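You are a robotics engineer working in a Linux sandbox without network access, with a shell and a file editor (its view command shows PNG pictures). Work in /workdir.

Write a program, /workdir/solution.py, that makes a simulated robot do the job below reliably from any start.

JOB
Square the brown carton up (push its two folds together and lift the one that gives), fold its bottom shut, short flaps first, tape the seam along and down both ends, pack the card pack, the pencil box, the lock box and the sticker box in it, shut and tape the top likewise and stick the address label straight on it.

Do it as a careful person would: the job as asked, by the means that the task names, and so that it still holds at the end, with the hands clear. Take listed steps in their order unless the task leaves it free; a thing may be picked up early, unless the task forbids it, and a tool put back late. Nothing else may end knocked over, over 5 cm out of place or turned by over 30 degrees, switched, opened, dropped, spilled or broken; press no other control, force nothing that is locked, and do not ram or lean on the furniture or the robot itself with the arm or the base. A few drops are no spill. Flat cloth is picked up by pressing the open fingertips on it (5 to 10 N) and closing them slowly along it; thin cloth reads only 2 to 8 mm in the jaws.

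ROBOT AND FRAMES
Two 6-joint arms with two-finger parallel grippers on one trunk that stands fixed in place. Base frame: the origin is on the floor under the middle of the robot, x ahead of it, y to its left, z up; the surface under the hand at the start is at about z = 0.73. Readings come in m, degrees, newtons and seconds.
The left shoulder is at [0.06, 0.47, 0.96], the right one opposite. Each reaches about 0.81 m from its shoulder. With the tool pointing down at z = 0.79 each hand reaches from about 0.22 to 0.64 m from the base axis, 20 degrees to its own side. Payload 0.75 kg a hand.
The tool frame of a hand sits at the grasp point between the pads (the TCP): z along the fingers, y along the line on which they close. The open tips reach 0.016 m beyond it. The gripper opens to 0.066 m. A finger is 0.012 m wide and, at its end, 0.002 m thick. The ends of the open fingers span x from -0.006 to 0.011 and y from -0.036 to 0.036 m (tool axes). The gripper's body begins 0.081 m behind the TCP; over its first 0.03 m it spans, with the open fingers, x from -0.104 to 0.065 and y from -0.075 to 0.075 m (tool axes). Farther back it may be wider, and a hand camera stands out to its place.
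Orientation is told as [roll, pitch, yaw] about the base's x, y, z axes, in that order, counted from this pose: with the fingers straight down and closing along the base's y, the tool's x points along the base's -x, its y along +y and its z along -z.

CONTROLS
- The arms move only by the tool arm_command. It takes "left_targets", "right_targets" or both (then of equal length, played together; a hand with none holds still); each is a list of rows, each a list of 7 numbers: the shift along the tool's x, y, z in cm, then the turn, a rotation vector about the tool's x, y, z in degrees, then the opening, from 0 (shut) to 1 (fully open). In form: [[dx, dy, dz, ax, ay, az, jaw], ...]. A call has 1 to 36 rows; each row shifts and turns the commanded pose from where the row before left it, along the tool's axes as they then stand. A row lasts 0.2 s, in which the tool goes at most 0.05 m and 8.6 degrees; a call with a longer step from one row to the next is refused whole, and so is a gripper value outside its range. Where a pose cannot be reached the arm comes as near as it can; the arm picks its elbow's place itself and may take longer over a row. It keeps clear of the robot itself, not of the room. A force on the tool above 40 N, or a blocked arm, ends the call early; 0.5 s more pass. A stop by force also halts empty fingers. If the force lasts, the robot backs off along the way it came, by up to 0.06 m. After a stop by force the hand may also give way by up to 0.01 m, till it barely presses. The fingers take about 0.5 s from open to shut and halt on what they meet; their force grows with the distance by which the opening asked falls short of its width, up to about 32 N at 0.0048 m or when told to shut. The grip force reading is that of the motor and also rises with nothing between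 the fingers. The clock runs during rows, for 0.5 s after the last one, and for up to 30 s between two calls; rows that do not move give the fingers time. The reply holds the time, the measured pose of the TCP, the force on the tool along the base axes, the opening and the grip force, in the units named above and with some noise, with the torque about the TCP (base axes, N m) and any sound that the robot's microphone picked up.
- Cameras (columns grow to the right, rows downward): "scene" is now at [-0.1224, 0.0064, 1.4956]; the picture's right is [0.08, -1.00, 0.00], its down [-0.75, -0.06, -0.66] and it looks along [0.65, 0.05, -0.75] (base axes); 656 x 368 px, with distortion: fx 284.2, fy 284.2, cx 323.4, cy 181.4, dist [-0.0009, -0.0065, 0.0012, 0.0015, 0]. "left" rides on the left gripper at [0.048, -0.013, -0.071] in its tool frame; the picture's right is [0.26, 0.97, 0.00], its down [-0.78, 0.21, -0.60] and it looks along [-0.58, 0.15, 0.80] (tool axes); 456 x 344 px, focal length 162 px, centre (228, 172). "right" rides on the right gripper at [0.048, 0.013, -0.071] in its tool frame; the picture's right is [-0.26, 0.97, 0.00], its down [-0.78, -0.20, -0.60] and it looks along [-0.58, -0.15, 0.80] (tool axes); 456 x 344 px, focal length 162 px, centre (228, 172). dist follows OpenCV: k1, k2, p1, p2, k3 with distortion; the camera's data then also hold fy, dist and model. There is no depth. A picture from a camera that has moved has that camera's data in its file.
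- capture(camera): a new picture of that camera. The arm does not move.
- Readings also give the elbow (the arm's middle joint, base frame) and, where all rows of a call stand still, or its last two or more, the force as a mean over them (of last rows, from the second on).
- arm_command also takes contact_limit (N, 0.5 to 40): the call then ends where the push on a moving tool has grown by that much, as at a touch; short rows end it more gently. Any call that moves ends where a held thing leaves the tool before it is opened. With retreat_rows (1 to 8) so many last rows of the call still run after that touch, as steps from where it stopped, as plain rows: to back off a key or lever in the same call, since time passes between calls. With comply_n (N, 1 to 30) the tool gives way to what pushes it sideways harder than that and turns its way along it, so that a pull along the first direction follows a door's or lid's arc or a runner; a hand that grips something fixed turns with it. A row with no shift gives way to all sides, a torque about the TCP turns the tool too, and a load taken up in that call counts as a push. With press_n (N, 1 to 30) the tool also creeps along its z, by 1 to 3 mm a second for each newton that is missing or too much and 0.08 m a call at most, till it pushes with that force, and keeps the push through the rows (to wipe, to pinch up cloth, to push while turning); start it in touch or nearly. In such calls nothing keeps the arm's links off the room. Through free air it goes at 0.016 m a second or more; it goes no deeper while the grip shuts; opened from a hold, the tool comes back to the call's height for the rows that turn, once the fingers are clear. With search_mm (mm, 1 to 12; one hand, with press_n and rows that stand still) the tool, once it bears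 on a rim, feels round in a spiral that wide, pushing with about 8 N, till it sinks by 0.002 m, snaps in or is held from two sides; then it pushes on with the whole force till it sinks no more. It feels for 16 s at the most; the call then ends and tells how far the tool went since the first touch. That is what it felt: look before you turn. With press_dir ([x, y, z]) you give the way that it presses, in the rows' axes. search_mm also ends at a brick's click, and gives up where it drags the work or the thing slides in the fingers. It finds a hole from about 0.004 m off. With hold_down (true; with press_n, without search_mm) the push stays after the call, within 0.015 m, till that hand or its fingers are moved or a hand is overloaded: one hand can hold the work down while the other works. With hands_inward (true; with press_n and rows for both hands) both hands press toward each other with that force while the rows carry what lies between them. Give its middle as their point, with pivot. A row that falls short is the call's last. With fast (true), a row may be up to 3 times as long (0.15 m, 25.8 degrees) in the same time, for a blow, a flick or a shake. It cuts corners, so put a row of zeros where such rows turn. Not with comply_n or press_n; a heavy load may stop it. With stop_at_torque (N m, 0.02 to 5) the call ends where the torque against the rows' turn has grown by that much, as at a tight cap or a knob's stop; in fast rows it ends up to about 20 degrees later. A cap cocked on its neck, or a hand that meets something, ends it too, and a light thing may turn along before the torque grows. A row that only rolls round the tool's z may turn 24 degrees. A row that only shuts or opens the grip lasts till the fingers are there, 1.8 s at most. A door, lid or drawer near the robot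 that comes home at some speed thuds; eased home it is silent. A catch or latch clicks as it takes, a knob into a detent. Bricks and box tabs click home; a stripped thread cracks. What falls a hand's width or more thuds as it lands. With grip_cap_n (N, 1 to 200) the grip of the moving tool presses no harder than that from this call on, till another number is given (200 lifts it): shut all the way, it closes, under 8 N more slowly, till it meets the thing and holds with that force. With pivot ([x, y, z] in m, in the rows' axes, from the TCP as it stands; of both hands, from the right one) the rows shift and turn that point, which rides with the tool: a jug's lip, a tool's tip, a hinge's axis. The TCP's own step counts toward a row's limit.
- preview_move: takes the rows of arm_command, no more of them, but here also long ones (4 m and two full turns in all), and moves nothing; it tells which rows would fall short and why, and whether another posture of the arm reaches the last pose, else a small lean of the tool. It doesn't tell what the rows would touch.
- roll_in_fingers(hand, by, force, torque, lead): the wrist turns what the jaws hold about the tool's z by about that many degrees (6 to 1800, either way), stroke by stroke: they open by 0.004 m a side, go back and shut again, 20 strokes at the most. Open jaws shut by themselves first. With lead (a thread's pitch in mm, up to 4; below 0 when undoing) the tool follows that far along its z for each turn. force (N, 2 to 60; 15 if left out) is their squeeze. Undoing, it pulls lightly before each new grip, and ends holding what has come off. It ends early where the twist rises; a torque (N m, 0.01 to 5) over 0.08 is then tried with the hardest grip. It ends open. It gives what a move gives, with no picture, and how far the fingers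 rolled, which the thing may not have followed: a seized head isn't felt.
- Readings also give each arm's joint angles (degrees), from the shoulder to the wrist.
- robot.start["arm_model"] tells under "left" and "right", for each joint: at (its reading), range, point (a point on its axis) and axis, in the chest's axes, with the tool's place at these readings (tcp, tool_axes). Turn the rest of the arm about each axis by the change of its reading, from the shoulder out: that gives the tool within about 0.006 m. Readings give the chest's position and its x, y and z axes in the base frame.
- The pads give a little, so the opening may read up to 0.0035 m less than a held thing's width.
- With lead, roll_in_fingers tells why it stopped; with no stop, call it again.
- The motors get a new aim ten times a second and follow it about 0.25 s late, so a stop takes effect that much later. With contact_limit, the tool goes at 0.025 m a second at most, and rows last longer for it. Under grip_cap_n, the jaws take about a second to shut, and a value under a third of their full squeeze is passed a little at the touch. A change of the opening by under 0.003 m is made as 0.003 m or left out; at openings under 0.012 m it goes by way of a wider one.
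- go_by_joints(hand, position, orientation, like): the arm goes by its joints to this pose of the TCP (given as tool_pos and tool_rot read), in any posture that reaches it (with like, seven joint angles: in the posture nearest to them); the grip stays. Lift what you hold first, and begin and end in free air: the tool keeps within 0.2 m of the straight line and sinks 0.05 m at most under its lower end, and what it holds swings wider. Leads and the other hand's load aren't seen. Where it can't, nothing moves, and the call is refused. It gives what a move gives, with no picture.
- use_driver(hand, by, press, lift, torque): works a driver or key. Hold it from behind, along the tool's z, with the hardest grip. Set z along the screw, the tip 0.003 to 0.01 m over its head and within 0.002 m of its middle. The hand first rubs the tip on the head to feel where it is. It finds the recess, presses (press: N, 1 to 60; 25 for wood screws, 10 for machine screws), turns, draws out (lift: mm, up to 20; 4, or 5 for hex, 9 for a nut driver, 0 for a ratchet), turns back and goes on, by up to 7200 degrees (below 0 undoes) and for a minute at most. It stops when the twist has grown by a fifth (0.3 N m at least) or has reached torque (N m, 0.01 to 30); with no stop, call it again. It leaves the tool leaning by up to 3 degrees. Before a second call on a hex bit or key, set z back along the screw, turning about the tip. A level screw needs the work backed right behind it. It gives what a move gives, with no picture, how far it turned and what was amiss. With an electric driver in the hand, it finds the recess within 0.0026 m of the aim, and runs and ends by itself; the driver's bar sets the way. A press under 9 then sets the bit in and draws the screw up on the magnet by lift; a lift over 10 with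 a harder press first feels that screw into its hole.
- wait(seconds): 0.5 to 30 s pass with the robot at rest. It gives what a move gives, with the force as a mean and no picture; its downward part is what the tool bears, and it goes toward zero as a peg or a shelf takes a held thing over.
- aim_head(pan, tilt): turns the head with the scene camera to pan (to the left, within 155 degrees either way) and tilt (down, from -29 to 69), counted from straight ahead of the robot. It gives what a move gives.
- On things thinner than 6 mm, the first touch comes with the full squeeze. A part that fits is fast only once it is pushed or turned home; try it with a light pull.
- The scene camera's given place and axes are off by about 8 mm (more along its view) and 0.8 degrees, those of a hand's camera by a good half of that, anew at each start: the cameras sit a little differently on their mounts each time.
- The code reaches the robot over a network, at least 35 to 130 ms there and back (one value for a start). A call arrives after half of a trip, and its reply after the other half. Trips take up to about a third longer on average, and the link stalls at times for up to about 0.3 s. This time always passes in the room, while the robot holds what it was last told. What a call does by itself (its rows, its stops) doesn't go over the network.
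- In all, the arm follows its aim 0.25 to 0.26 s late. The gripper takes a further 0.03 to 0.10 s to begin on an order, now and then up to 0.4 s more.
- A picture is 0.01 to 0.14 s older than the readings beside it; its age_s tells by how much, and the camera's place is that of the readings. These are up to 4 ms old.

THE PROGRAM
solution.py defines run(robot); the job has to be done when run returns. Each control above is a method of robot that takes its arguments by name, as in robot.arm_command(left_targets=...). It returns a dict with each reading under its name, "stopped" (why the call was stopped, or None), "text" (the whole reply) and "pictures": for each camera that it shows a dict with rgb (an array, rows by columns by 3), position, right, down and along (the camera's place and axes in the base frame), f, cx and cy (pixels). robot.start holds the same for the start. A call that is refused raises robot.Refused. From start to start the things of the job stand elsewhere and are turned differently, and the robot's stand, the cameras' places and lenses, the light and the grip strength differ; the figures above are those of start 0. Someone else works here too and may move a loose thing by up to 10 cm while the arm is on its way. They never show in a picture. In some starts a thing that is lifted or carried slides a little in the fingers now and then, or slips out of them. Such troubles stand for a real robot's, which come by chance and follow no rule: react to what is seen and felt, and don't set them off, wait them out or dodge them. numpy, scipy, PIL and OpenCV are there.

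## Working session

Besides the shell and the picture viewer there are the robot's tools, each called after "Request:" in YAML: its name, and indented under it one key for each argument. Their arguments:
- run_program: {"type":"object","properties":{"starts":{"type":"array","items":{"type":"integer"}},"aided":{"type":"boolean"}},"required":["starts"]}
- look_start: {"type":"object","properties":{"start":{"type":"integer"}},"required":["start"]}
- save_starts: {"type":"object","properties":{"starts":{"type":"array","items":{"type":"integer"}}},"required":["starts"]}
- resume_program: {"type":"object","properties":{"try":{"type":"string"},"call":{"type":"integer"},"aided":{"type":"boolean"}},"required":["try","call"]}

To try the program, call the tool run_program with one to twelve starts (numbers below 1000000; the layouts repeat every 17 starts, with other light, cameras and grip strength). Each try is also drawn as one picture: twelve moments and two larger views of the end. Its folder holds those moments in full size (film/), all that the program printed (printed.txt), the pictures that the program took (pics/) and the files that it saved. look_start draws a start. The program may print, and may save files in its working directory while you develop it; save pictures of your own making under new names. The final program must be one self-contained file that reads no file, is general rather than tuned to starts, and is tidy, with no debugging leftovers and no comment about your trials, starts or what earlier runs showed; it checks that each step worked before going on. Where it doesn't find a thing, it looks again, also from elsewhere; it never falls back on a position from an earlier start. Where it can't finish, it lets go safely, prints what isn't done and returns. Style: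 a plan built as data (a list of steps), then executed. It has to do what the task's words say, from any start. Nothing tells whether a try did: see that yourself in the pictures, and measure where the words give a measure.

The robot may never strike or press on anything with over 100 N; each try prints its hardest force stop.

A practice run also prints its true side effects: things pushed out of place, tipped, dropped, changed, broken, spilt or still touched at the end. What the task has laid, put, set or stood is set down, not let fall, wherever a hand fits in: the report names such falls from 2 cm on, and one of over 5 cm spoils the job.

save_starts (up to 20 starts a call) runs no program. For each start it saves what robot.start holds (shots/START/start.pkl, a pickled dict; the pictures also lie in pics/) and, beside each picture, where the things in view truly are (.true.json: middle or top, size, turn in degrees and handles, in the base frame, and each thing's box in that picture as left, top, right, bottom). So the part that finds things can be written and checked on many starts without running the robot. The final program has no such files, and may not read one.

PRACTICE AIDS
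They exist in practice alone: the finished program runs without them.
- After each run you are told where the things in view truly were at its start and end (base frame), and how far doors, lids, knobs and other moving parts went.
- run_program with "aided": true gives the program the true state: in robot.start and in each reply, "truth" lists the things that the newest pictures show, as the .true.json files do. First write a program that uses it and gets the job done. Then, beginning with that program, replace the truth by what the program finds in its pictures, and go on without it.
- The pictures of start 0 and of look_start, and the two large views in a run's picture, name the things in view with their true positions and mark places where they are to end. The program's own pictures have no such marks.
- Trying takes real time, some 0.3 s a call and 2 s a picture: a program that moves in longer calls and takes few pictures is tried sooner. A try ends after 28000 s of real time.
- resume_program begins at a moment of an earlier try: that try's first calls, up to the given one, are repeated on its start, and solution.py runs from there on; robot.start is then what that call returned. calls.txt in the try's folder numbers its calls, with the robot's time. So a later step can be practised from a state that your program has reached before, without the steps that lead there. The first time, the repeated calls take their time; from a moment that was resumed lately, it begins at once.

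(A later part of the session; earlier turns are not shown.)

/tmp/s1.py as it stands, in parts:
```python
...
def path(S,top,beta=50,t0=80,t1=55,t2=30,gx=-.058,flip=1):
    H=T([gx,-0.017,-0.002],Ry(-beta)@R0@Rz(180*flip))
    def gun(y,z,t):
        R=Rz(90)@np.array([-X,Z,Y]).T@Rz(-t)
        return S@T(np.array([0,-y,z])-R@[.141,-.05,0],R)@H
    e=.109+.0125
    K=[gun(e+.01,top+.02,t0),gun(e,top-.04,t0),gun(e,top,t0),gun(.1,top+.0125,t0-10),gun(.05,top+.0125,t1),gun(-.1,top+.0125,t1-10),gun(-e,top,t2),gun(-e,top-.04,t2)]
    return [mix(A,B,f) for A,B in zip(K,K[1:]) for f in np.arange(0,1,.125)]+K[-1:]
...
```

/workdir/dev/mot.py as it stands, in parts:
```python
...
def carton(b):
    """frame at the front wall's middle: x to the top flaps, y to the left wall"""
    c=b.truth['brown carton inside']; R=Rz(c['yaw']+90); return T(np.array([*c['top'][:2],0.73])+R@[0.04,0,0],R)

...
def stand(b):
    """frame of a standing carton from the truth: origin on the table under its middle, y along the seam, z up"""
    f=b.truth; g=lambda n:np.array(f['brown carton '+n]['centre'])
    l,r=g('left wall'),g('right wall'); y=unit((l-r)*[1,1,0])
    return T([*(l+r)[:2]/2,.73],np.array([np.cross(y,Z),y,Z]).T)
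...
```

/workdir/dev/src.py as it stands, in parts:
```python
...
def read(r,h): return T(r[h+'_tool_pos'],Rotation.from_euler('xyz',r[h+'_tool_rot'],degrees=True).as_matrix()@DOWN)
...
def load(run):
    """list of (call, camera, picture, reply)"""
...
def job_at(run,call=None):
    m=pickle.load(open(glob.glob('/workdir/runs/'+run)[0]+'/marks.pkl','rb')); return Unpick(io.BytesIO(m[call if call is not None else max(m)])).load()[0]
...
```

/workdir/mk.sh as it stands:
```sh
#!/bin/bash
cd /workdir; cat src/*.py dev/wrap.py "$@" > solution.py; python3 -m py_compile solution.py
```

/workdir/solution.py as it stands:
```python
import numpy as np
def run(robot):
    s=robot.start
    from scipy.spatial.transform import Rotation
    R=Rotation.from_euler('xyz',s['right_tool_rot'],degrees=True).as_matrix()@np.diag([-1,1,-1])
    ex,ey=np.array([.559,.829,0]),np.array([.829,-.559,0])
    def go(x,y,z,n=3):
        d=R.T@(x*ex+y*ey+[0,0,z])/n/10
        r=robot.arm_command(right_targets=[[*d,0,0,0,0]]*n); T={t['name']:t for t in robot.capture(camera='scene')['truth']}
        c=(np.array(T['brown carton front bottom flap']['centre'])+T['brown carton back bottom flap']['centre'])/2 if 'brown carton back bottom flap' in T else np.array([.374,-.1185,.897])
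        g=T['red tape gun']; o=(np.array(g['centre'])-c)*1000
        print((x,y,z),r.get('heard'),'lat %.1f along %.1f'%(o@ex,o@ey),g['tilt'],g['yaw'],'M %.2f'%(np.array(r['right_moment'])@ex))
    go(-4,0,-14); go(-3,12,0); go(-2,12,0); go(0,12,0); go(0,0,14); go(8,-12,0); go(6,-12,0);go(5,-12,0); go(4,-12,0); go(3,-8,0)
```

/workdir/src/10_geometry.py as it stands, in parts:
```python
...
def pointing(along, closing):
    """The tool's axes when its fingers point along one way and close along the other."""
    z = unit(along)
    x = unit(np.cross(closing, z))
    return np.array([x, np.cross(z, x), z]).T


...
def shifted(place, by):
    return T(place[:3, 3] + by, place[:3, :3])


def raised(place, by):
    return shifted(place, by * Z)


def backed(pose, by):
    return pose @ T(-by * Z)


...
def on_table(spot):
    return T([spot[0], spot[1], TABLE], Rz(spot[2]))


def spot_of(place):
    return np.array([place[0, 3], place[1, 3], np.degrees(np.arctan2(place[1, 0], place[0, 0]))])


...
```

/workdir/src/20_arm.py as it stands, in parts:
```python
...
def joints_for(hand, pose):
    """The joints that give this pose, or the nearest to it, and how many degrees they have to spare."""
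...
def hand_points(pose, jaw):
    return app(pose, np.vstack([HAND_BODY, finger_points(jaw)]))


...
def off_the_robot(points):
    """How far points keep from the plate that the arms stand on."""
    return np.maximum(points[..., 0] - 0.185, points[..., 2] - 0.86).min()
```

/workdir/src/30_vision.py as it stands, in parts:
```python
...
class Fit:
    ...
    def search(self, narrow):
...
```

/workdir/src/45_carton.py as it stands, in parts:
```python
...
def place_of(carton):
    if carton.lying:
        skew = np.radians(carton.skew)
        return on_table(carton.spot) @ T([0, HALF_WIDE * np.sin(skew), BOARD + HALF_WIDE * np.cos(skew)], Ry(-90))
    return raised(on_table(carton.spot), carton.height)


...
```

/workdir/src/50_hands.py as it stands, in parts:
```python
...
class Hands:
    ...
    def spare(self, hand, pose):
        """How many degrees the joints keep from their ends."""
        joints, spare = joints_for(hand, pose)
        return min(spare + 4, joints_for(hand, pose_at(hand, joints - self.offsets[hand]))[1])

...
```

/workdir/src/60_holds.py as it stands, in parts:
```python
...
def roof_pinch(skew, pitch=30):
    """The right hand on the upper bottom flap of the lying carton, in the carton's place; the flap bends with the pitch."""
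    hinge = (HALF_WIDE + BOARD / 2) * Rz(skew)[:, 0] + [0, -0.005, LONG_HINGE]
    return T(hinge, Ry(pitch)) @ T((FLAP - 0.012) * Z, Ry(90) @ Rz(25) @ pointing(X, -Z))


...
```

```bash
cd /workdir && grep -n "== CALL\|Trouble\|chosen" runs/135_start88/log.txt | head -40; cat runs/134_start91/printed.txt runs/134_start88/printed.txt runs/134_start85/printed.txt | cut -c1-200; cat dev/b2.py; cat go.sh rs.sh; cat dev/src.py
```

```text
10:   chosen {'opening': [0.43, -0.12, 10.0], 'working': [0.37, -0.115, 45.0], 'packing': [0.37, -0.03, -31.0], 'popping': [0.378, -0.126, -17.464]}
72:Trouble in the step 'stand it bottom up': the right arm cannot reach [ 0.301 -0.263  0.899] that way
81:Trouble in the step 'stand it bottom up': the right arm cannot reach [ 0.301 -0.263  0.9  ] that way
90:Trouble in the step 'stand it bottom up': the right arm cannot reach [ 0.3   -0.263  0.9  ] that way
99:Trouble in the step 'stand it bottom up': the right arm cannot reach [ 0.301 -0.263  0.9  ] that way
108:Trouble in the step 'stand it bottom up': the right arm cannot reach [ 0.3   -0.263  0.9  ] that way
Trouble in the step 'stand it bottom up': the right arm fell short of its aim
Trouble in the step 'stand it bottom up': the right arm fell short of its aim
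Trouble in the step 'stand it bottom up': the right arm cannot reach [ 0.34  -0.23   0.878] that way
Trouble in the step 'stand it bottom up': the right arm cannot reach [ 0.34  -0.23   0.877] that way
Trouble in the step 'stand it bottom up': the right arm cannot reach [ 0.34  -0.23   0.878] that way
Not done: stand it bottom up; fold the bottom's short flaps; fold the bottom's long flaps; take the tape gun; tape the bottom; put the gun back; check the bottom's strip; keep the room free; turn the 
Trouble in the step 'square the carton up': the fingers have slipped off the folds
Trouble in the step 'square the carton up': the fingers have slipped off the folds
Trouble in the step 'square the carton up': a move was stopped by a force
Trouble in the step 'stand it bottom up': the right arm cannot reach [ 0.332 -0.245  0.878] that way
Trouble in the step 'stand it bottom up': the right arm cannot reach [ 0.333 -0.245  0.878] that way
Trouble in the step 'stand it bottom up': the right arm cannot reach [ 0.332 -0.245  0.878] that way
Trouble in the step 'stand it bottom up': the right arm cannot reach [ 0.342 -0.243  0.878] that way
Trouble in the step 'stand it bottom up': the right arm cannot reach [ 0.333 -0.246  0.878] that way
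Not done: stand it bottom up; fold the bottom's short flaps; fold the bottom's long flaps; take the tape gun; tape the bottom; put the gun back; check the bottom's strip; keep the room free; turn the 
Trouble in the step 'stand it bottom up': the right arm fell short of its aim
Trouble in the step 'tape the bottom': what the right hand carried has slipped out of its fingers
Trouble in the step 'tape the bottom': the gun is nowhere to be seen
Trouble in the step 'tape the bottom': the gun is nowhere to be seen
Trouble in the step 'tape the bottom': the tape gun would not be gripped
Trouble in the step 'tape the bottom': the tape gun would not be gripped
Not done: tape the bottom; put the gun back; check the bottom's strip; keep the room free; turn the carton over; spread its long flaps; pack the card pack; pack the pencil box; pack the lock box; pack
_press=Roller.press
def press(s,station,force):
    out=sys.stdout; sys.stdout=io.StringIO(); n=len(s.hands.heard)
    try: _press(s,station,force)
    finally: txt=sys.stdout.getvalue(); sys.stdout=out
    tr=''; heard=s.hands.heard[n:].strip()
    if TRUTH==True or TRUTH=='rip' and (heard or s.force()>HARDEST_ROLLING-1):
        LOG.capture(camera='scene')
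        if 'red tape gun' in LOG.fresh: tr=gun_state(JOB[0]).split(' H')[0]+' c '+f0(spot_of(true_place(JOB[0]))*[1000,1000,1])
    print(f"#{LOG.n} {'FTN'[int(s.face.normal[1])+1]}{station*1000:.0f} ask {force:.1f} f {s.force():.1f} g {s.hands.gap('right')*1000:.1f} est {f0(s.middle()*1000)} {tr} {heard}", *[l for l in txt.split('\n') if 'STOP' in l or 'SHORT' in l])
Roller.press=press; TRUTH='rip'
#!/bin/bash
cd /workdir; echo "$1" > /tmp/opt.py; ./mk.sh /tmp/opt.py
#!/bin/bash
# rs.sh "RUN:CALL RUN:CALL ..." [python lines] : build solution.py with the jobs of those step marks; prints the calls to resume from
cd /workdir; echo "$2" > /tmp/opt.py; ./mk.sh /tmp/opt.py
python3 - <<PY
import pickle,base64,glob,io,sys
import solution as S
out=[]
for e in "$1".split():
    run,n=e.split(':'); n=int(n); d=glob.glob('runs/'+run)[0]; M=pickle.load(open(d+'/marks.pkl','rb'))
    job=S.Unpick(io.BytesIO(M[n])).load()[0]; first=min(M)
    L=[i for i in pickle.load(open(d+'/log.pkl','rb')) if i[0] not in('joints','start')]
    t=[r['t'] for _,_,r in L[:n-first] if 't' in r]; t=t[-1] if t else job.hands.reading['t']
    print(d,n,'t',t); out.append((t,base64.b64encode(M[n]).decode(),[list(r['pictures']['scene']['position']) for _,_,r in L if 'scene' in r['pictures']][-1]))
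open('solution.py','a').write('\nINIT=%r\n'%out)
PY
import glob as _g
for _f in sorted(_g.glob('/workdir/src/*.py')): exec(compile(open(_f).read(),_f,'exec'))
import pickle,json,glob,os,sys,time
np.set_printoptions(precision=3,suppress=True,linewidth=190)
def read(r,h): return T(r[h+'_tool_pos'],Rotation.from_euler('xyz',r[h+'_tool_rot'],degrees=True).as_matrix()@DOWN)
from PIL import Image
def load(run):
    """list of (call, camera, picture, reply)"""
    d=glob.glob('/workdir/runs/'+run)[0]; out=[]; last={}; J={}
    for f in sorted(glob.glob(d+'/pics/*.json')): J[f]=json.load(open(f))
    used=set()
    for i,(n,k,r) in enumerate(x for x in pickle.load(open(d+"/log.pkl","rb")) if x[0]!='joints'):
        last=r={**last,**r}
        for c,p in r['pictures'].items():
            f=[x for x,j in J.items() if x not in used and x.endswith(c+'.json') and np.allclose(j['position'],p['position'],atol=1e-4) and abs(j.get('age_s',0)-p.get('age_s',0))<1e-4]
            if f: used.add(f[0]); out.append((i,c,dict(p,rgb=np.array(Image.open(f[0].replace('.json','.png')).convert('RGB'))),r))
    return out
def draw(view,shape,place=None,s=2,crop=None,mask=False):
    im=view.rgb.copy()
    if mask: im[view.free<.5]=(im[view.free<.5]*.5+[0,0,90]).astype(np.uint8)
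    im=cv2.resize(im,None,fx=s,fy=s,interpolation=cv2.INTER_CUBIC); P=Pieces(view,shape,place)
    if len(P.edge):
        P.nearest_edges()
        for e,f,t,h in zip(P.ends,P.found,P.trust,P.hidden[:,4]):
            a,b=((e+.5)*s-.5)*16; a,b=a*.75+b*.25,a*.25+b*.75
            cv2.line(im,tuple(a.astype(int)),tuple(b.astype(int)),(0,120,255) if h else (0,255,0) if t>.4 and abs(f)<1.5 else (255,0,0),1,cv2.LINE_AA,4)
    if crop: im=im[int(crop[1]*s):int(crop[3]*s),int(crop[0]*s):int(crop[2]*s)]
    return im
def sheet(ims,cols,name='a'):
    h=max(i.shape[0] for i in ims); w=max(i.shape[1] for i in ims); ims=[np.pad(i,((0,h-i.shape[0]),(0,w-i.shape[1]),(0,0))) for i in ims]; ims+=[ims[0]*0]*(-len(ims)%cols)
    Image.fromarray(np.vstack([np.hstack(ims[i:i+cols]) for i in range(0,len(ims),cols)])).save(f'/workdir/v/{name}.png')
SURVEYS={int(d.split('start')[1])%17:os.path.basename(d) for d in sorted(glob.glob('/workdir/runs/071_*'))+sorted(glob.glob('/workdir/runs/07[23]_*'))}
def truth_of(L):
    tr={}
    for i,c,p,r in L:
        for t in r.get('truth',[]): tr[t['name']]=t
    return tr
def true_spots(tr):
    o={n:np.array([*tr[n]['centre'][:2],tr[n]['yaw']]) for n in ITEMS}
    c=tr['brown carton inside']; o['flat']=np.array([*(np.array(c['top'])+Rz(c['yaw']+90)@[.04,0,0])[:2],c['yaw']+90])
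    o['gun']=np.array([*tr['red tape gun']['centre'][:2],tr['red tape gun']['yaw']]); t=tr['label feeder']; o['feeder']=np.array([*t['centre'][:2],t['yaw']+90]); return o
def miss(n,a,b):
    d=np.array(a)-b; d[2]=wrap(d[2],90 if n=='sticker box' else 180 if n in ITEMS else 360); return d*[1000,1000,1]
import io
class Unpick(pickle.Unpickler):
    def persistent_load(s,n): return globals()[n]
def job_at(run,call=None):
    m=pickle.load(open(glob.glob('/workdir/runs/'+run)[0]+'/marks.pkl','rb')); return Unpick(io.BytesIO(m[call if call is not None else max(m)])).load()[0]
def views_of(run,job,calls=None):
    out=[]
    for i,c,p,r in load(run):
        if calls is None or i in calls:
            v=View(p,job.hands.camera(c,camera_place(p))); v.name,v.told,v.call,v.reply=c,camera_place(p),i,r; out.append(v)
    return out
```

```bash
cd /workdir && cat src/20_arm.py; cat dev/t28.py; ls dev | head -100
```

```text
# ---------------------------------------------------------------- the arms' build

SIDE = {"left": -1.0, "right": 1.0}
OTHER = {"left": "right", "right": "left"}
UPPER_ARM, FOREARM, HAND, ELBOW_BEND = 0.3059, 0.3, 0.1997, 11.31
JOINT_RANGE = np.array([[-175, 175], [-104, 70], [2, 158], [-175, 175], [6, 126], [-175, 175]], float)
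JOINT_GIVE = np.array([0.6, 0.22, 0.3, 0.9, 0.35, 2.5])  # degrees per N m
JOINT_FLEX = np.array([0.0, 0.1, 0.0, 0.6, 0.0, 0.0])  # the same, but hidden from the motors
JOINT_LAG = np.array([0.26, 0.5, 0.5, 0.15, 0.13, 0.37])  # friction keeps a joint this far behind
JOINT_SAG = np.array([0.0, 1.87, 2.08, 4.3, 3.2, 0.0])  # degrees per metre of lever of the hand's own weight
WIDE_OPEN = 0.066
HAND_BODY = np.array([[x, y, -depth] for x, half, depths in (
    (0.065, 0.03, (0.055, 0.09)), (0.04, 0.03, (0.055,)), (-0.104, 0.025, (0.089, 0.12)), (-0.082, 0.025, (0.089,)),
    (-0.06, 0.025, (0.089, 0.12)), (0.02, 0.075, (0.081, 0.111)), (-0.02, 0.075, (0.081, 0.111)), (0.03, 0.04, (0.081,)),
    (-0.03, 0.04, (0.081,)), (0.035, 0.035, (0.14, 0.17, 0.2)), (-0.035, 0.035, (0.14, 0.17, 0.2)))
    for y in (-half, 0, half) for depth in depths])


def shoulder(hand):
    return np.array([0.06, -0.47 * SIDE[hand], 0.96])


def chain(hand, joints):
    """The tool's pose, and a point and the axis of each joint."""
    side, top = SIDE[hand], shoulder(hand)
    waist = Rz(side * joints[0])
    elbow = top + UPPER_ARM * (waist @ Ry(joints[1] + ELBOW_BEND))[:, 2]
    fore = waist @ Ry(joints[1] + joints[2])
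    wrist = elbow + FOREARM * fore[:, 2]
    bent = fore @ Rz(side * joints[3]) @ Ry(joints[4])
    tool = bent @ Rz(side * joints[5])
    axes = np.array([side * Z, waist[:, 1], waist[:, 1], side * fore[:, 2], bent[:, 1], side * tool[:, 2]])
    return T(wrist + HAND * tool[:, 2], tool), np.array([top, top, elbow, wrist, wrist, wrist]), axes


def pose_at(hand, joints):
    return chain(hand, joints)[0]


def joints_for(hand, pose):
    """The joints that give this pose, or the nearest to it, and how many degrees they have to spare."""
    side = SIDE[hand]
    wrist = pose[:3, 3] - HAND * pose[:3, 2] - shoulder(hand)
    reach = np.linalg.norm(wrist)
    cosine = min(1.0, (reach ** 2 - UPPER_ARM ** 2 - FOREARM ** 2) / (2 * UPPER_ARM * FOREARM))
    elbow = np.arccos(max(cosine, -1))
    lean = np.arctan2(np.hypot(*wrist[:2]), wrist[2]) - np.arctan2(FOREARM * np.sin(elbow), UPPER_ARM + FOREARM * cosine)
    waist, lean, elbow = np.degrees([np.arctan2(wrist[1], wrist[0]), lean, elbow])
    rest = (Rz(waist) @ Ry(lean + elbow)).T @ pose[:3, :3]
    roll, bend, spin = np.degrees([np.arctan2(rest[1, 2], rest[0, 2]), np.arccos(np.clip(rest[2, 2], -1, 1)),
                                   np.arctan2(rest[2, 1], -rest[2, 0])])
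    joints = np.array([side * waist, lean - ELBOW_BEND, elbow + ELBOW_BEND, side * roll, bend, side * spin])
    spare = min((joints - JOINT_RANGE[:, 0]).min(), (JOINT_RANGE[:, 1] - joints).min(), (0.602 - reach) * 600)
    return joints, spare


def joint_torques(hand, joints, force, on_tool):
    """What a force on a point of the tool does to the joints."""
    pose, points, axes = chain(hand, joints)
    return np.cross(axes, app(pose, on_tool) - points) @ np.asarray(force, float)


def pressing(hand, pose, push, on_tool=(0, 0, 0.016)):
    """The aim that keeps the soft arm at this pose while it pushes with this force."""
    joints, spare = joints_for(hand, pose)
    if spare < -3:
        return pose
    return pose_at(hand, joints + (JOINT_GIVE + JOINT_FLEX) * joint_torques(hand, joints, push, on_tool))


def finger_points(jaw):
    half = jaw * WIDE_OPEN / 2
    return np.array([[x * (0.006 + 0.28 * back), side * (half + 0.003 + 0.27 * back), 0.016 - back]
                     for back in np.linspace(0, 0.072, 5) for x in (-1, 1) for side in (-1, 1)])


def hand_points(pose, jaw):
    return app(pose, np.vstack([HAND_BODY, finger_points(jaw)]))


def forearm_points(hand, joints):
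    elbow, wrist = chain(hand, joints)[1][2:4]
    return elbow + (wrist - elbow) * np.linspace(0, 1, 9)[:, None]


def off_the_robot(points):
    """How far points keep from the plate that the arms stand on."""
    return np.maximum(points[..., 0] - 0.185, points[..., 2] - 0.86).min()


import sys,re,time; sys.path.insert(0,'/workdir/dev')
from src import *
run='115_start55'; job=job_at(run); L=load(run); txt=open('/workdir/runs/'+run+'/log.txt').read()
V=views_of(run,job); 
print({n:find(V[:1],n) for n in THINGS})
calls=[int(m[1]) for m in re.finditer(r'#(\d+) \d+s take:travel l',txt)]
v=[v for v in V if v.name=='left' and calls[-1]<v.call<calls[-1]+4 or v.name=='left' and calls[-2]<v.call<calls[-2]+4][-1]
job.hands.view=lambda n:v; print(job.spots['lock box']); t=time.time(); print(job.sight('left','lock box'),ITEMS['lock box'],job.spots['lock box'],time.time()-t)
print([t for t in v.reply['truth'] if 'lock' in t['name']]); print(packing_grip(job,'lock box',job.spots['lock box']))
class Stop(Exception): pass
def stop(*a,**k): raise Stop()
def fake_play(self,paths,jaws=None,**o):
    for h,p in paths.items(): self.orders(h,p); self.aim[h]=p[-1]
    self.jaw.update({h:np.atleast_1d(j)[-1] for h,j in (jaws or {}).items()}); return True
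Hands.play=fake_play; Hands.at=lambda s,h:s.aim[h]; Hands.settle=lambda *a,**k:None; Hands.anchor=lambda *a:None; Hands.gap=lambda s,h:.031
job.look_for=lambda n,*f:job.spots[n]
print(take(job,'lock box',lambda:('left',packing_grip(job,'lock box',job.spots['lock box'])))[0])
run='115_start52'; job=job_at(run,249); V=views_of(run,job,(252,)); job.hands.view=lambda n:V[0]; Hands.gap=lambda s,h:.022
take_gun(job); print(job.gun_home); put_gun_back(job); print(job.spots['gun'])
run='115_start57'; job=job_at(run,518); print(best_yaw(job,on_table(job.spots['feeder'])@T([-LABEL_AHEAD,0,LABEL_HEIGHT])))
an_cam.py
an_fric.py
an_kp.py
an_kp2.py
an_reach.py
an_sag.py
an_sag2.py
an_set.py
an_tab.py
b1.py
b2.py
b3.py
b9.py
base.py
calls.py
dbg.py
dump.py
e1.py
e10.py
e11.py
e12.py
e13.py
e14.py
e15.py
e16.py
e17.py
e18.py
e19.py
e2.py
e20.py
e21.py
e22.py
e23.py
e24.py
e25.py
e26.py
e27.py
e28.py
e29.py
e3.py
e30.py
e31.py
e32.py
e33.py
e34.py
e35.py
e36.py
e37.py
e38.py
e39.py
e39b.py
e4.py
e40.py
e41.py
e42.py
e5.py
e6.py
e7.py
e8.py
e9.py
ed.py
fake.py
fakerun.py
final_134.py
flatc.pkl
g.py
g1.py
g2.py
kin.py
layouts.pkl
layouts.py
lib0.py
lib1.py
mklay.py
mot.py
pics.py
plan0.py
plan1.py
plan2.py
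plan3.py
src.py
t.py
t1.py
t10.py
t11.py
t12.py
t13.py
t14.py
t15.py
t16.py
t17.py
t18.py
t19.py
t2.py
t20.py
t21.py
t22.py
t23.py
t24.py
t25.py
```

```bash
cd /workdir && sed -n 40,82p runs/135_start88/log.txt | cut -c1-220; cat > dev/t43.py <<'E'
import sys,re,time; sys.path.insert(0,'/workdir/dev')
from src import *
M=pickle.load(open('/workdir/runs/135_start88/marks.pkl','rb')); print(sorted(M))
job=job_at('135_start88',sorted(M)[-1]); print(job.carton, job.chosen, job.hands.offsets)
hands,tube=job.hands,job.carton
pinch = place_of(tube) @ roof_pinch(tube.skew)
before = shifted(raised(pinch, -0.024), on_table(tube.spot)[:3, :3] @ [-0.03, 0, 0])
for p in (raised(before,.06),before,raised(pinch,-.024),pinch): print(p[:3,3],joints_for('right',p),hands.spare('right',p))
print(pinch)
E
python3 dev/t43.py
```

```text
#65 124s put_down:travel l 550,244,771 e -0,-1,0 F -9,4,0 g 55.6 | 
#66 126s set_down:move l 550,246,748 e 4,-1,7 F -7,3,8 g 55.6 | 
#67 127s set_down:grip l 550,248,748 e 4,1,7 F -9,4,9 g 65.4 | 
#68 128s put_down:move l 552,248,796 e 2,3,-5 F -0,0,-4 g 65.7 | 
#69 134s put_down:travel l 349,360,993 e 2,-1,-1 F 4,-1,1 g 65.7 | 
== 69 [3] bring the flat carton into reach
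== 72 [4] square the carton up
#73 143s square_up:travel l 396,-19,787 e -4,-3,-1 F -6,8,2 g 46.7 | r 279,-413,787 e 0,-0,-1 F 2,0,2 g 46.0 | 
#75 144s square_up:move l 397,-19,758 e -3,-3,2 F -3,3,3 g 46.7 | r 280,-413,756 e 0,-0,-1 F -2,1,3 g 46.0 | 
#76 145s square_up:settle l 401,-16,755 e 1,-0,-1 F -3,2,2 g 46.7 | 
#77 147s feel_table:move l 403,-16,749 e 3,-0,7 F -11,15,14 g 45.2 | r 281,-413,750 e 1,-1,-1 F -2,1,3 g 46.0 | 
#78 147s feel_table:move l 403,-16,749 e 3,-0,7 F -12,15,13 g 45.2 | r 280,-413,749 e 1,-0,-1 F -2,1,4 g 46.0 | 
#79 148s feel_table:move l 403,-16,749 e 3,-1,7 F -11,15,12 g 45.4 | r 280,-413,748 e 1,-1,0 F -3,-0,4 g 45.9 | 
#80 149s feel_table:move l 403,-16,749 e 3,-1,6 F -10,13,12 g 45.6 | r 282,-414,748 e 2,-1,2 F -8,-7,24 g 47.1 | 
#81 150s close_in:move l 403,-16,749 e 3,-1,-0 F 5,-7,2 g 46.1 | r 281,-414,747 e 2,-1,0 F -2,-0,-1 g 46.0 | 
#82 152s close_in:move l 382,-52,750 e 14,7,0 F 4,5,9 g 46.8 | 
#83 153s squeeze:move l 384,-49,750 e 26,14,2 F 10,-2,6 g 46.7 | r 284,-413,751 e 4,-8,-2 F -0,-9,-5 g 46.0 | 
#84 155s squeeze:move l 389,-44,750 e 37,24,2 F 3,14,7 g 46.9 | r 285,-403,779 e 0,-14,-4 F -5,-17,-3 g 46.0 | 
#85 158s squeeze:move l 395,-41,750 e 39,26,0 F 9,5,8 g 46.5 | r 295,-378,831 e 1,-18,-1 F -10,-26,10 g 46.0 | 
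#86 158s squeeze:move l 395,-41,751 e 33,22,0 F 2,9,5 g 46.5 | r 288,-377,830 e -2,-2,-0 F 1,-2,-0 g 46.0 | 
#87 166s squeeze:move l 403,-4,751 e 1,3,-8 F 4,-3,-2 g 46.7 | r 452,-245,898 e 7,-3,9 F -3,-4,8 g 45.8 | 
#88 168s squeeze:move l 404,-5,777 e 2,6,-12 F 4,-3,-4 g 46.7 | r 438,-209,896 e 2,-5,0 F -4,-6,0 g 46.0 | 
#89 170s squeeze:move l 410,-13,817 e 7,11,-17 F 3,3,-5 g 46.5 | r 433,-171,894 e 7,-12,1 F -6,-11,3 g 46.0 | 
#90 173s squeeze:move l 408,-3,768 e 5,2,-3 F -4,4,3 g 46.7 | r 434,-184,892 e -1,2,-0 F 5,5,2 g 45.9 | 
#91 175s squeeze:move l 407,-0,749 e 0,-1,-5 F 0,-0,-2 g 46.7 | r 447,-231,904 e -2,7,9 F 1,4,10 g 46.5 | 
#92 177s square_up:move l 404,15,750 e -2,-3,-7 F 3,-6,-4 g 46.5 | r 465,-301,887 e 4,-0,7 F 3,1,3 g 45.9 | 
#93 179s square_up:move l 406,20,799 e 0,2,-7 F 4,-4,-4 g 46.7 | r 463,-331,917 e 1,-0,-3 F -1,0,-3 g 46.0 | 
#94 182s square_up:travel l 347,361,994 e 0,1,1 F 2,-0,-3 g 46.7 | r 348,-360,995 e 1,1,1 F 4,2,1 g 46.0 | 
   TRUE  LW=62 at 416,-196,800 yaw 12
   OWN at 414,-160,11 skew -29 flaps 0,0,-0,-2
== 98 [5] stand it bottom up
#99 188s stand_up:travel r 300,-264,938 e -0,-1,3 F 4,2,-2 g 66.0 | 
Trouble in the step 'stand it bottom up': the right arm cannot reach [ 0.301 -0.263  0.899] that way
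   TRUE at trouble LW=62 at 416,-196,800 yaw 12
#102 190s come_clear:move r 299,-263,940 e -1,1,2 F 2,4,-2 g 66.0 | 
#103 192s come_clear:move r 288,-273,1000 e 1,-0,4 F -1,-0,-3 g 66.0 | 
#104 196s come_clear:travel r 347,-360,994 e 0,1,0 F -4,-0,-3 g 66.0 | 
   TRUE recovered LW=62 at 416,-196,800 yaw 12
   OWN at 414,-161,12 skew -28 flaps 0,-1,-0,-2 0.122 True
== 108 [5] stand it bottom up
#109 210s stand_up:travel r 297,-259,939 e -3,4,3 F 2,4,-2 g 66.0 | 
Trouble in the step 'stand it bottom up': the right arm cannot reach [ 0.301 -0.263  0.9  ] that way
   TRUE at trouble LW=62 at 416,-196,800 yaw 12
[0, 25, 69, 72, 98, 108, 118, 128, 138]
Carton(spot=array([ 0.414, -0.16 , 11.582]), skew=np.float64(-28.496851306766114), flaps=(np.float64(0.38391594404197704), np.float64(-0.9224265638290141), np.float64(-1.6035332689359811), np.float64(-1.669001060847473)), height=0.122, lying=True) {'opening': array([ 0.43, -0.12, 10.  ]), 'working': array([ 0.37 , -0.115, 45.   ]), 'packing': array([  0.37,  -0.03, -31.  ]), 'popping': array([  0.362,  -0.141, -16.943])} {'left': array([-0.242, -0.045, -0.174,  0.025, -0.165,  3.592]), 'right': array([ 0.08 , -0.148,  0.517, -0.652, -2.222, -1.512])}
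[ 0.3   -0.263  0.936] (array([  41.936,  -19.803,  161.823, -175.683,   25.121,  100.734]), np.float64(-3.8228484336625286)) -3.306312465925373
[ 0.3   -0.263  0.876] (array([  41.936,    1.858,  164.697, -177.596,   49.619,  103.085]), np.float64(-6.697287190442353)) -6.180751222705226
[ 0.33  -0.257  0.876] (array([ 36.697,   4.454, 159.502, 176.119,  47.04 , 104.914]), np.float64(-1.501775057568949)) -1.77093558698499
[ 0.33  -0.257  0.9  ] (array([ 36.697,  -3.495, 158.991, 175.447,  38.602, 105.829]), np.float64(-0.991467642857998)) -1.0984172269417627
[[ 0.54  -0.49   0.684  0.33 ]
 [-0.814 -0.1    0.572 -0.257]
 [-0.211 -0.866 -0.453  0.9  ]
 [ 0.     0.     0.     1.   ]]
```

```bash
cd /workdir && cat > dev/t44.py <<'E'
import sys,re,time; sys.path.insert(0,'/workdir/dev')
from src import *
cases=[]
for d in sorted(glob.glob('/workdir/runs/1[12][0-9]_*')+glob.glob('/workdir/runs/13[0-9]_*')):
    if not os.path.exists(d+'/marks.pkl') or not os.path.exists(d+'/log.txt'): continue
    txt=open(d+'/log.txt').read(); m=re.search(r'== (\d+) \[5\]',txt)
    if not m: continue
    try: job=job_at(os.path.basename(d),int(m[1]))
    except Exception as e: continue
    if not job.carton or not job.carton.lying: continue
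    c=job.carton; o=job.chosen['opening']
    print(os.path.basename(d),int(d.split('start')[1])%17,o,((c.spot-o)*[1000,1000,1]).round(0),round(c.skew),job.chosen['working'])
    cases.append((os.path.basename(d),int(m[1])))
pickle.dump(cases,open('/tmp/stand.pkl','wb'))
E
python3 dev/t44.py | awk 'NR%1==0' | sort -k2,2n | cut -c1-130 | head -90
```

```text
111_start34 0 [ 0.45 -0.16  0.  ] [-14.  -3.  -0.] -32 [ 0.37 -0.07 60.  ]
115_start51 0 [ 0.45 -0.16  0.  ] [-2.  1. -0.] -31 [ 0.37  -0.085 60.   ]
128_start68 0 [ 0.45 -0.16  0.  ] [-8. -8.  1.] -28 [ 0.37  -0.085 55.   ]
135_start85 0 [ 0.45 -0.16  0.  ] [-7.  3.  0.] -32 [ 0.37  -0.085 55.   ]
115_start52 1 [ 0.45 -0.14  0.  ] [-5.  2.  2.] -29 [ 0.37 -0.1  60.  ]
121_start52 1 [ 0.45 -0.14  0.  ] [13.  1.  1.] -31 [ 0.38 -0.1  60.  ]
128_start69 1 [ 0.45 -0.14  0.  ] [-5. -4.  1.] -28 [ 0.38 -0.1  60.  ]
129_start69 1 [ 0.45 -0.14  0.  ] [-0. -3.  0.] -27 [ 0.38 -0.1  60.  ]
135_start86 1 [ 0.45 -0.14  0.  ] [11. -9.  1.] -28 [ 0.38 -0.1  60.  ]
111_start36 2 [ 0.43 -0.14  0.  ] [-18. -12.  -1.] -23 [ 0.4   -0.115 50.   ]
121_start53 2 [ 0.43 -0.14  0.  ] [-18. -10.  -2.] -26 [ 0.4   -0.115 50.   ]
128_start70 2 [ 0.43 -0.14  0.  ] [-13.  -4.  -0.] -27 [ 0.4   -0.115 50.   ]
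111_start37 3 [ 0.41 -0.1  10.  ] [-16. -24.   2.] -28 [ 0.37  -0.115 45.   ]
115_start54 3 [ 0.41 -0.1  10.  ] [ 4. -1. -1.] -30 [ 0.37  -0.115 45.   ]
121_start54 3 [ 0.41 -0.1  10.  ] [ 0.  5. -1.] -28 [ 0.37  -0.115 45.   ]
128_start71 3 [ 0.43 -0.12 10.  ] [-20.  -8.  -4.] -25 [ 0.37  -0.115 45.   ]
135_start88 3 [ 0.43 -0.12 10.  ] [-16. -40.   1.] -29 [ 0.37  -0.115 45.   ]
115_start55 4 [ 0.43 -0.1  10.  ] [-2.  1. -1.] -24 [ 0.37  -0.115 55.   ]
121_start55 4 [ 0.43 -0.1  10.  ] [-15.  -7.  -6.] -27 [ 0.37  -0.115 55.   ]
129_start55 4 [ 0.43 -0.1  10.  ] [-3. -2. -2.] -30 [ 0.37  -0.115 55.   ]
129_start72 4 [ 0.43 -0.1  10.  ] [-9. -7. -3.] -19 [ 0.37  -0.115 55.   ]
111_start39 5 [ 0.45 -0.14  0.  ] [-19.  -3.  -2.] -25 [ 0.38  -0.115 55.   ]
115_start56 5 [ 0.45 -0.14  0.  ] [-10.  -8.  -1.] -27 [ 0.38  -0.115 55.   ]
128_start73 5 [ 0.45 -0.14  0.  ] [-20.  -7.  -4.] -25 [ 0.38  -0.115 55.   ]
135_start90 5 [ 0.45 -0.14  0.  ] [-20. -15.  -3.] -24 [ 0.38  -0.115 55.   ]
111_start40 6 [ 0.45 -0.12 10.  ] [-8. -0. -1.] -27 [ 0.37 -0.1  55.  ]
115_start57 6 [ 0.45 -0.12 10.  ] [-9. -5. -0.] -27 [ 0.37 -0.1  55.  ]
121_start57 6 [ 0.45 -0.12 10.  ] [-17.  -2.  -4.] -26 [ 0.37 -0.1  55.  ]
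128_start74 6 [ 0.45 -0.12 10.  ] [-9.  1. -1.] -27 [ 0.37 -0.1  55.  ]
135_start91 6 [ 0.45 -0.12 10.  ] [ 6. -1. -1.] -25 [ 0.37 -0.1  55.  ]
111_start41 7 [ 0.43 -0.1  10.  ] [-8. -8. -2.] -26 [ 0.37  -0.115 55.   ]
121_start58 7 [ 0.43 -0.1  10.  ] [-24.  -3.  -0.] -30 [ 0.37  -0.115 55.   ]
128_start75 7 [ 0.43 -0.1  10.  ] [ -8. -10.  -2.] -22 [ 0.37  -0.115 55.   ]
111_start42 8 [ 0.45 -0.14  0.  ] [ 1.  3. -1.] -31 [ 0.41 -0.1  50.  ]
121_start59 8 [ 0.45 -0.14  0.  ] [ 3. -5. -1.] -21 [ 0.4 -0.1 50. ]
129_start76 8 [ 0.45 -0.14  0.  ] [ 2. -9.  1.] -27 [ 0.4 -0.1 50. ]
111_start43 9 [ 0.41 -0.1   0.  ] [ 5. -2.  2.] -30 [ 0.37 -0.1  60.  ]
121_start60 9 [ 0.43 -0.12 10.  ] [-14.  -6.  -2.] -26 [ 0.37 -0.1  55.  ]
129_start77 9 [ 0.43 -0.12 10.  ] [-13.  -6.  -3.] -28 [ 0.37 -0.1  55.  ]
111_start44 10 [ 0.45 -0.12 10.  ] [-7.  2. -1.] -25 [ 0.37 -0.1  50.  ]
115_start61 10 [ 0.45 -0.12 10.  ] [-5. -0. -1.] -21 [ 0.37 -0.1  50.  ]
121_start61 10 [ 0.45 -0.12 10.  ] [-7. -3.  1.] -27 [ 0.37 -0.1  50.  ]
128_start61 10 [ 0.45 -0.12 10.  ] [-7. -2. -0.] -29 [ 0.37 -0.1  50.  ]
111_start45 11 [ 0.45 -0.12  0.  ] [-9.  0.  0.] -26 [ 0.37  -0.085 45.   ]
121_start62 11 [ 0.45 -0.12  0.  ] [-6. -5. -2.] -28 [ 0.37  -0.085 45.   ]
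129_start79 11 [ 0.45 -0.12  0.  ] [-17.  -7.   1.] -27 [ 0.37  -0.085 45.   ]
111_start46 12 [ 0.43 -0.1  10.  ] [-14.   0.  -0.] -30 [ 0.37  -0.085 60.   ]
121_start63 12 [ 0.45 -0.12 10.  ] [-9. -3. -1.] -24 [ 0.37  -0.085 60.   ]
129_start80 12 [ 0.43 -0.1  10.  ] [-14.  -2.  -1.] -28 [ 0.37 -0.07 55.  ]
115_start47 13 [ 0.41 -0.14  0.  ] [-5. -4. -1.] -29 [ 0.37 -0.1  60.  ]
128_start64 13 [ 0.41 -0.14  0.  ] [-13.  -8.  -4.] -26 [ 0.38  -0.085 50.   ]
129_start81 13 [ 0.41 -0.14  0.  ] [-4. -9. -1.] -24 [ 0.38  -0.085 50.   ]
115_start48 14 [ 0.45 -0.14  0.  ] [ 2.  4. -0.] -31 [ 0.4 -0.1 50. ]
121_start65 14 [ 0.45 -0.14  0.  ] [ 8.  3. -2.] -28 [ 0.4 -0.1 50. ]
129_start82 14 [ 0.45 -0.14  0.  ] [-4. -4. -3.] -28 [ 0.4 -0.1 50. ]
115_start49 15 [ 0.43 -0.16  0.  ] [-5. -5. -2.] -22 [ 0.37  -0.115 55.   ]
128_start66 15 [ 0.43 -0.16  0.  ] [-15.  -6.  -2.] -25 [ 0.37  -0.115 55.   ]
129_start83 15 [ 0.39 -0.1  10.  ] [-6. -4. -1.] -20 [ 0.37  -0.115 55.   ]
115_start50 16 [ 0.45 -0.12 10.  ] [-12.  -2.  -1.] -32 [ 0.37  -0.115 45.   ]
128_start67 16 [ 0.45 -0.12 10.  ] [-15. -14.  -4.] -28 [ 0.37  -0.115 45.   ]
129_start84 16 [ 0.45 -0.12 10.  ] [-2. -6. -2.] -18 [ 0.37  -0.115 45.   ]
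```

```bash
cd /workdir && cat > dev/t45.py <<'E'
import sys,re,time; sys.path.insert(0,'/workdir/dev')
from src import *
def rp(skew,pitch=30,turn=25,along=-0.005):
    hinge = (HALF_WIDE + BOARD / 2) * Rz(skew)[:, 0] + [0, along, LONG_HINGE]
    return T(hinge, Ry(pitch)) @ T((FLAP - 0.012) * Z, Ry(90) @ Rz(turn) @ pointing(X, -Z))
def path(tube,standing,turn,pitch=30,back=.03):
    pinch = place_of(tube) @ rp(tube.skew,pitch,turn)
    before = shifted(raised(pinch, -0.024), on_table(tube.spot)[:3, :3] @ [-back, 0, 0])
    end = place_of(standing) @ rp(LYING_SKEW, 0,turn)
    way = [T([*mix(pinch, end, along)[:2, 3], height], Rz(aside) @ mix(pinch, end, turned)[:3, :3]) for along, height, turned, aside in LIFT]
    return [raised(before,.06),before,raised(pinch,-.024),pinch,*way,end,backed(end,.06)]
job=job_at('135_start88',98); H=job.hands
for spot,w in (([.414,-.16,11.6],[.37,-.115,45]),([.44,-.14,12],[.37,-.1,55]),([.44,-.125,9],[.37,-.1,55]),([.394,-.124,12],[.37,-.115,45]),([.40,-.15,-4],[.38,-.085,50]),([.44,-.145,-1],[.38,-.115,55])):
    tube=Carton(np.array(spot),-28,OPEN,ON_FLAPS,True); st=Carton(spot_of(on_table(w) @ STANDING), LYING_SKEW, OPEN, ON_FLAPS); print(spot)
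    for turn,pitch in ((25,30),(15,30),(5,30),(-5,30),(25,40),(15,40),(5,40)):
        P=path(tube,st,turn,pitch); J=np.array([joints_for('right',p)[0] for p in P])
        print('  ',turn,pitch,np.array([H.spare('right',p) for p in P]).round(0),'j4',J[:,3].round(0),'rob %.0f'%(1000*min(off_the_robot(hand_points(p,1)) for p in P)))
E
python3 dev/t45.py
```

```text
[0.414, -0.16, 11.6]
   25 30 [-3. -6. -2. -2.  9. 25. 51. 54. 48. 48. 52.] j4 [-175. -177.  176.  176. -105.  -10.   16.   22.   23.   23.   22.] rob 6
   15 30 [-0. -4.  1.  2. 15. 33. 57. 46. 42. 44. 40.] j4 [-127. -148. -155. -150.  -80.  -24.    4.   12.   13.   13.   12.] rob 2
   5 30 [ 4.  1.  5.  5. 20. 39. 51. 37. 29. 37. 24.] j4 [-102. -121. -128. -121.  -71.  -31.   -5.    4.    5.    4.    4.] rob 6
   -5 30 [ 9.  6. 10. 11. 26. 45. 41. 28. 16. 24.  8.] j4 [ -88. -101. -107. -101.  -66.  -35.  -12.   -4.   -3.   -4.   -4.] rob 6
   25 40 [ 3. -1.  5.  6.  6. 30. 53. 54. 48. 48. 52.] j4 [143. 171. 163. 156. -30.   0.  17.  22.  23.  23.  22.] rob 21
   15 40 [ 6.  1.  6.  8. 20. 37. 57. 46. 42. 44. 40.] j4 [ -89. -142. -151. -139.  -50.  -15.    6.   12.   13.   13.   12.] rob 22
   5 40 [10.  5. 10. 11. 25. 43. 49. 37. 29. 37. 24.] j4 [ -76. -106. -112.  -99.  -53.  -23.   -3.    4.    5.    4.    4.] rob 21
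[0.44, -0.14, 12]
   25 30 [-4. -4. -1.  0.  6. 25. 57. 47. 38. 41. 39.] j4 [-179. -180.  175.  174. -113.   -2.   19.   24.   24.   24.   23.] rob 19
   15 30 [ 5.  2.  7.  8. 20. 36. 57. 41. 27. 35. 25.] j4 [-135. -151. -157. -153.  -81.  -20.    7.   13.   14.   13.   13.] rob 12
   5 30 [ 9.  6. 11. 11. 25. 44. 49. 31. 16. 24. 12.] j4 [-107. -125. -130. -124.  -72.  -29.   -3.    4.    5.    4.    4.] rob 8
   -5 30 [14. 12. 16. 16. 31. 50. 41. 21.  6. 14. -2.] j4 [ -91. -104. -109. -103.  -67.  -34.  -12.   -4.   -3.   -4.   -4.] rob 7
   25 40 [ 5.  6. 11. 12.  5. 31. 59. 47. 39. 41. 39.] j4 [144. 168. 161. 155. -20.   6.  19.  24.  24.  24.  23.] rob 38
   15 40 [ 8.  8. 13. 10. 19. 40. 55. 41. 28. 35. 25.] j4 [ -96. -146. -153. -142.  -48.  -11.    8.   13.   14.   13.   13.] rob 35
   5 40 [16. 11. 16. 17. 31. 49. 47. 30. 17. 24. 12.] j4 [ -78. -109. -112. -100.  -52.  -21.   -2.    4.    5.    4.    4.] rob 37
[0.44, -0.125, 9]
   25 30 [ 5.  3.  5.  6. 13. 26. 56. 48. 38. 41. 39.] j4 [-156. -165. -171. -170.  -99.  -11.   17.   23.   24.   24.   23.] rob 11
   15 30 [ 9.  6. 10. 11. 23. 38. 57. 40. 27. 35. 25.] j4 [-120. -138. -144. -139.  -78.  -24.    5.   13.   14.   13.   13.] rob 7
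   5 30 [13. 11. 15. 15. 29. 47. 49. 30. 16. 24. 12.] j4 [ -98. -114. -119. -113.  -70.  -31.   -4.    4.    5.    4.    4.] rob 7
   -5 30 [19. 17. 21. 21. 35. 54. 40. 20.  6. 14. -2.] j4 [ -85.  -96. -100.  -95.  -64.  -35.  -12.   -4.   -3.   -4.   -4.] rob 6
   25 40 [ 4.  5. -4. -3.  9. 31. 59. 47. 39. 41. 39.] j4 [-151. -171. -179. -179.  -47.   -1.   18.   23.   24.   24.   23.] rob 36
   15 40 [15. 11. 15. 15. 24. 42. 54. 40. 28. 35. 25.] j4 [ -89. -128. -134. -121.  -52.  -15.    7.   13.   14.   13.   13.] rob 33
   5 40 [19. 15. 19. 21. 34. 51. 46. 29. 17. 24. 12.] j4 [ -75.  -98. -101.  -91.  -53.  -23.   -3.    4.    5.    4.    4.] rob 31
[0.394, -0.124, 12]
   25 30 [-1. -3.  1.  2. 13. 27. 52. 54. 48. 48. 52.] j4 [-148. -161. -168. -167.  -96.  -20.   14.   22.   23.   23.   22.] rob -6
   15 30 [ 3.  0.  4.  5. 18. 36. 58. 46. 42. 44. 40.] j4 [-114. -133. -141. -135.  -78.  -29.    3.   12.   13.   13.   12.] rob -7
   5 30 [ 8.  6.  9. 10. 24. 42. 50. 37. 29. 37. 24.] j4 [ -94. -110. -117. -111.  -69.  -33.   -6.    4.    5.    4.    4.] rob -8
   -5 30 [14. 12. 15. 15. 30. 48. 40. 27. 16. 24.  8.] j4 [-82. -93. -98. -93. -63. -35. -12.  -4.  -3.  -4.  -4.] rob -9
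   25 40 [ 5.  1. -1.  1. 11. 31. 54. 54. 48. 48. 52.] j4 [-135. -166. -176. -175.  -54.   -8.   15.   22.   23.   23.   22.] rob 18
   15 40 [ 9.  5.  9. 10. 23. 39. 57. 46. 42. 44. 40.] j4 [ -85. -124. -132. -118.  -55.  -19.    4.   12.   13.   13.   12.] rob 15
   5 40 [14. 10. 13. 15. 28. 46. 48. 37. 29. 37. 24.] j4 [ -74.  -96. -101.  -91.  -53.  -25.   -4.    4.    5.    4.    4.] rob 19
[0.4, -0.15, -4]
   25 30 [ 5.  3.  4.  5. 17. 32. 53. 51. 35. 40. 37.] j4 [-102. -118. -127. -121.  -79.  -32.   11.   22.   23.   23.   22.] rob -16
   15 30 [11.  9. 10. 10. 24. 38. 58. 43. 23. 30. 21.] j4 [ -86.  -98. -106. -100.  -69.  -34.    1.   13.   14.   13.   13.] rob -12
   5 30 [18. 16. 17. 17. 30. 45. 48. 31. 10. 18.  6.] j4 [-75. -83. -89. -85. -61. -35.  -7.   4.   5.   4.   4.] rob -9
   -5 30 [25. 23. 24. 24. 38. 48. 38. 20. -1.  6. -5.] j4 [-67. -71. -76. -74. -56. -35. -13.  -4.  -3.  -4.  -4.] rob -9
   25 40 [ 9.  5.  7.  8. 20. 34. 55. 51. 35. 40. 37.] j4 [ -87. -113. -123. -112.  -63.  -20.   13.   22.   23.   23.   22.] rob 10
   15 40 [15. 11. 12. 14. 27. 41. 56. 43. 23. 30. 21.] j4 [-73. -90. -96. -88. -56. -25.   3.  13.  13.  13.  13.] rob 13
   5 40 [22. 18. 19. 20. 33. 48. 46. 31. 11. 18.  6.] j4 [-64. -74. -78. -73. -51. -28.  -5.   4.   5.   4.   4.] rob 17
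[0.44, -0.145, -1]
   25 30 [ 6.  4.  7.  8. 19. 30. 56. 47. 38. 41. 38.] j4 [-121. -137. -145. -140.  -86.  -22.   15.   24.   24.   24.   24.] rob 4
   15 30 [12.  9. 12. 12. 25. 41. 57. 41. 28. 36. 26.] j4 [ -99. -114. -120. -115.  -73.  -29.    4.   14.   14.   14.   14.] rob 2
   5 30 [18. 16. 18. 18. 32. 48. 48. 32. 18. 26. 13.] j4 [ -84.  -95. -100.  -96.  -65.  -33.   -5.    4.    5.    4.    4.] rob 6
   -5 30 [25. 23. 25. 25. 39. 53. 39. 23.  8. 15.  0.] j4 [-74. -81. -85. -82. -60. -35. -13.  -4.  -3.  -4.  -4.] rob 6
   25 40 [11.  7. 11. 12. 20. 33. 58. 47. 39. 41. 38.] j4 [-101. -134. -143. -133.  -61.  -10.   17.   24.   24.   24.   24.] rob 21
   15 40 [16. 12. 15. 17. 29. 44. 55. 41. 28. 36. 26.] j4 [ -80. -103. -108.  -98.  -56.  -20.    6.   14.   14.   14.   14.] rob 22
   5 40 [22. 18. 21. 22. 36. 51. 46. 32. 18. 26. 13.] j4 [-69. -83. -87. -80. -52. -26.  -4.   4.   5.   4.   4.] rob 20
```

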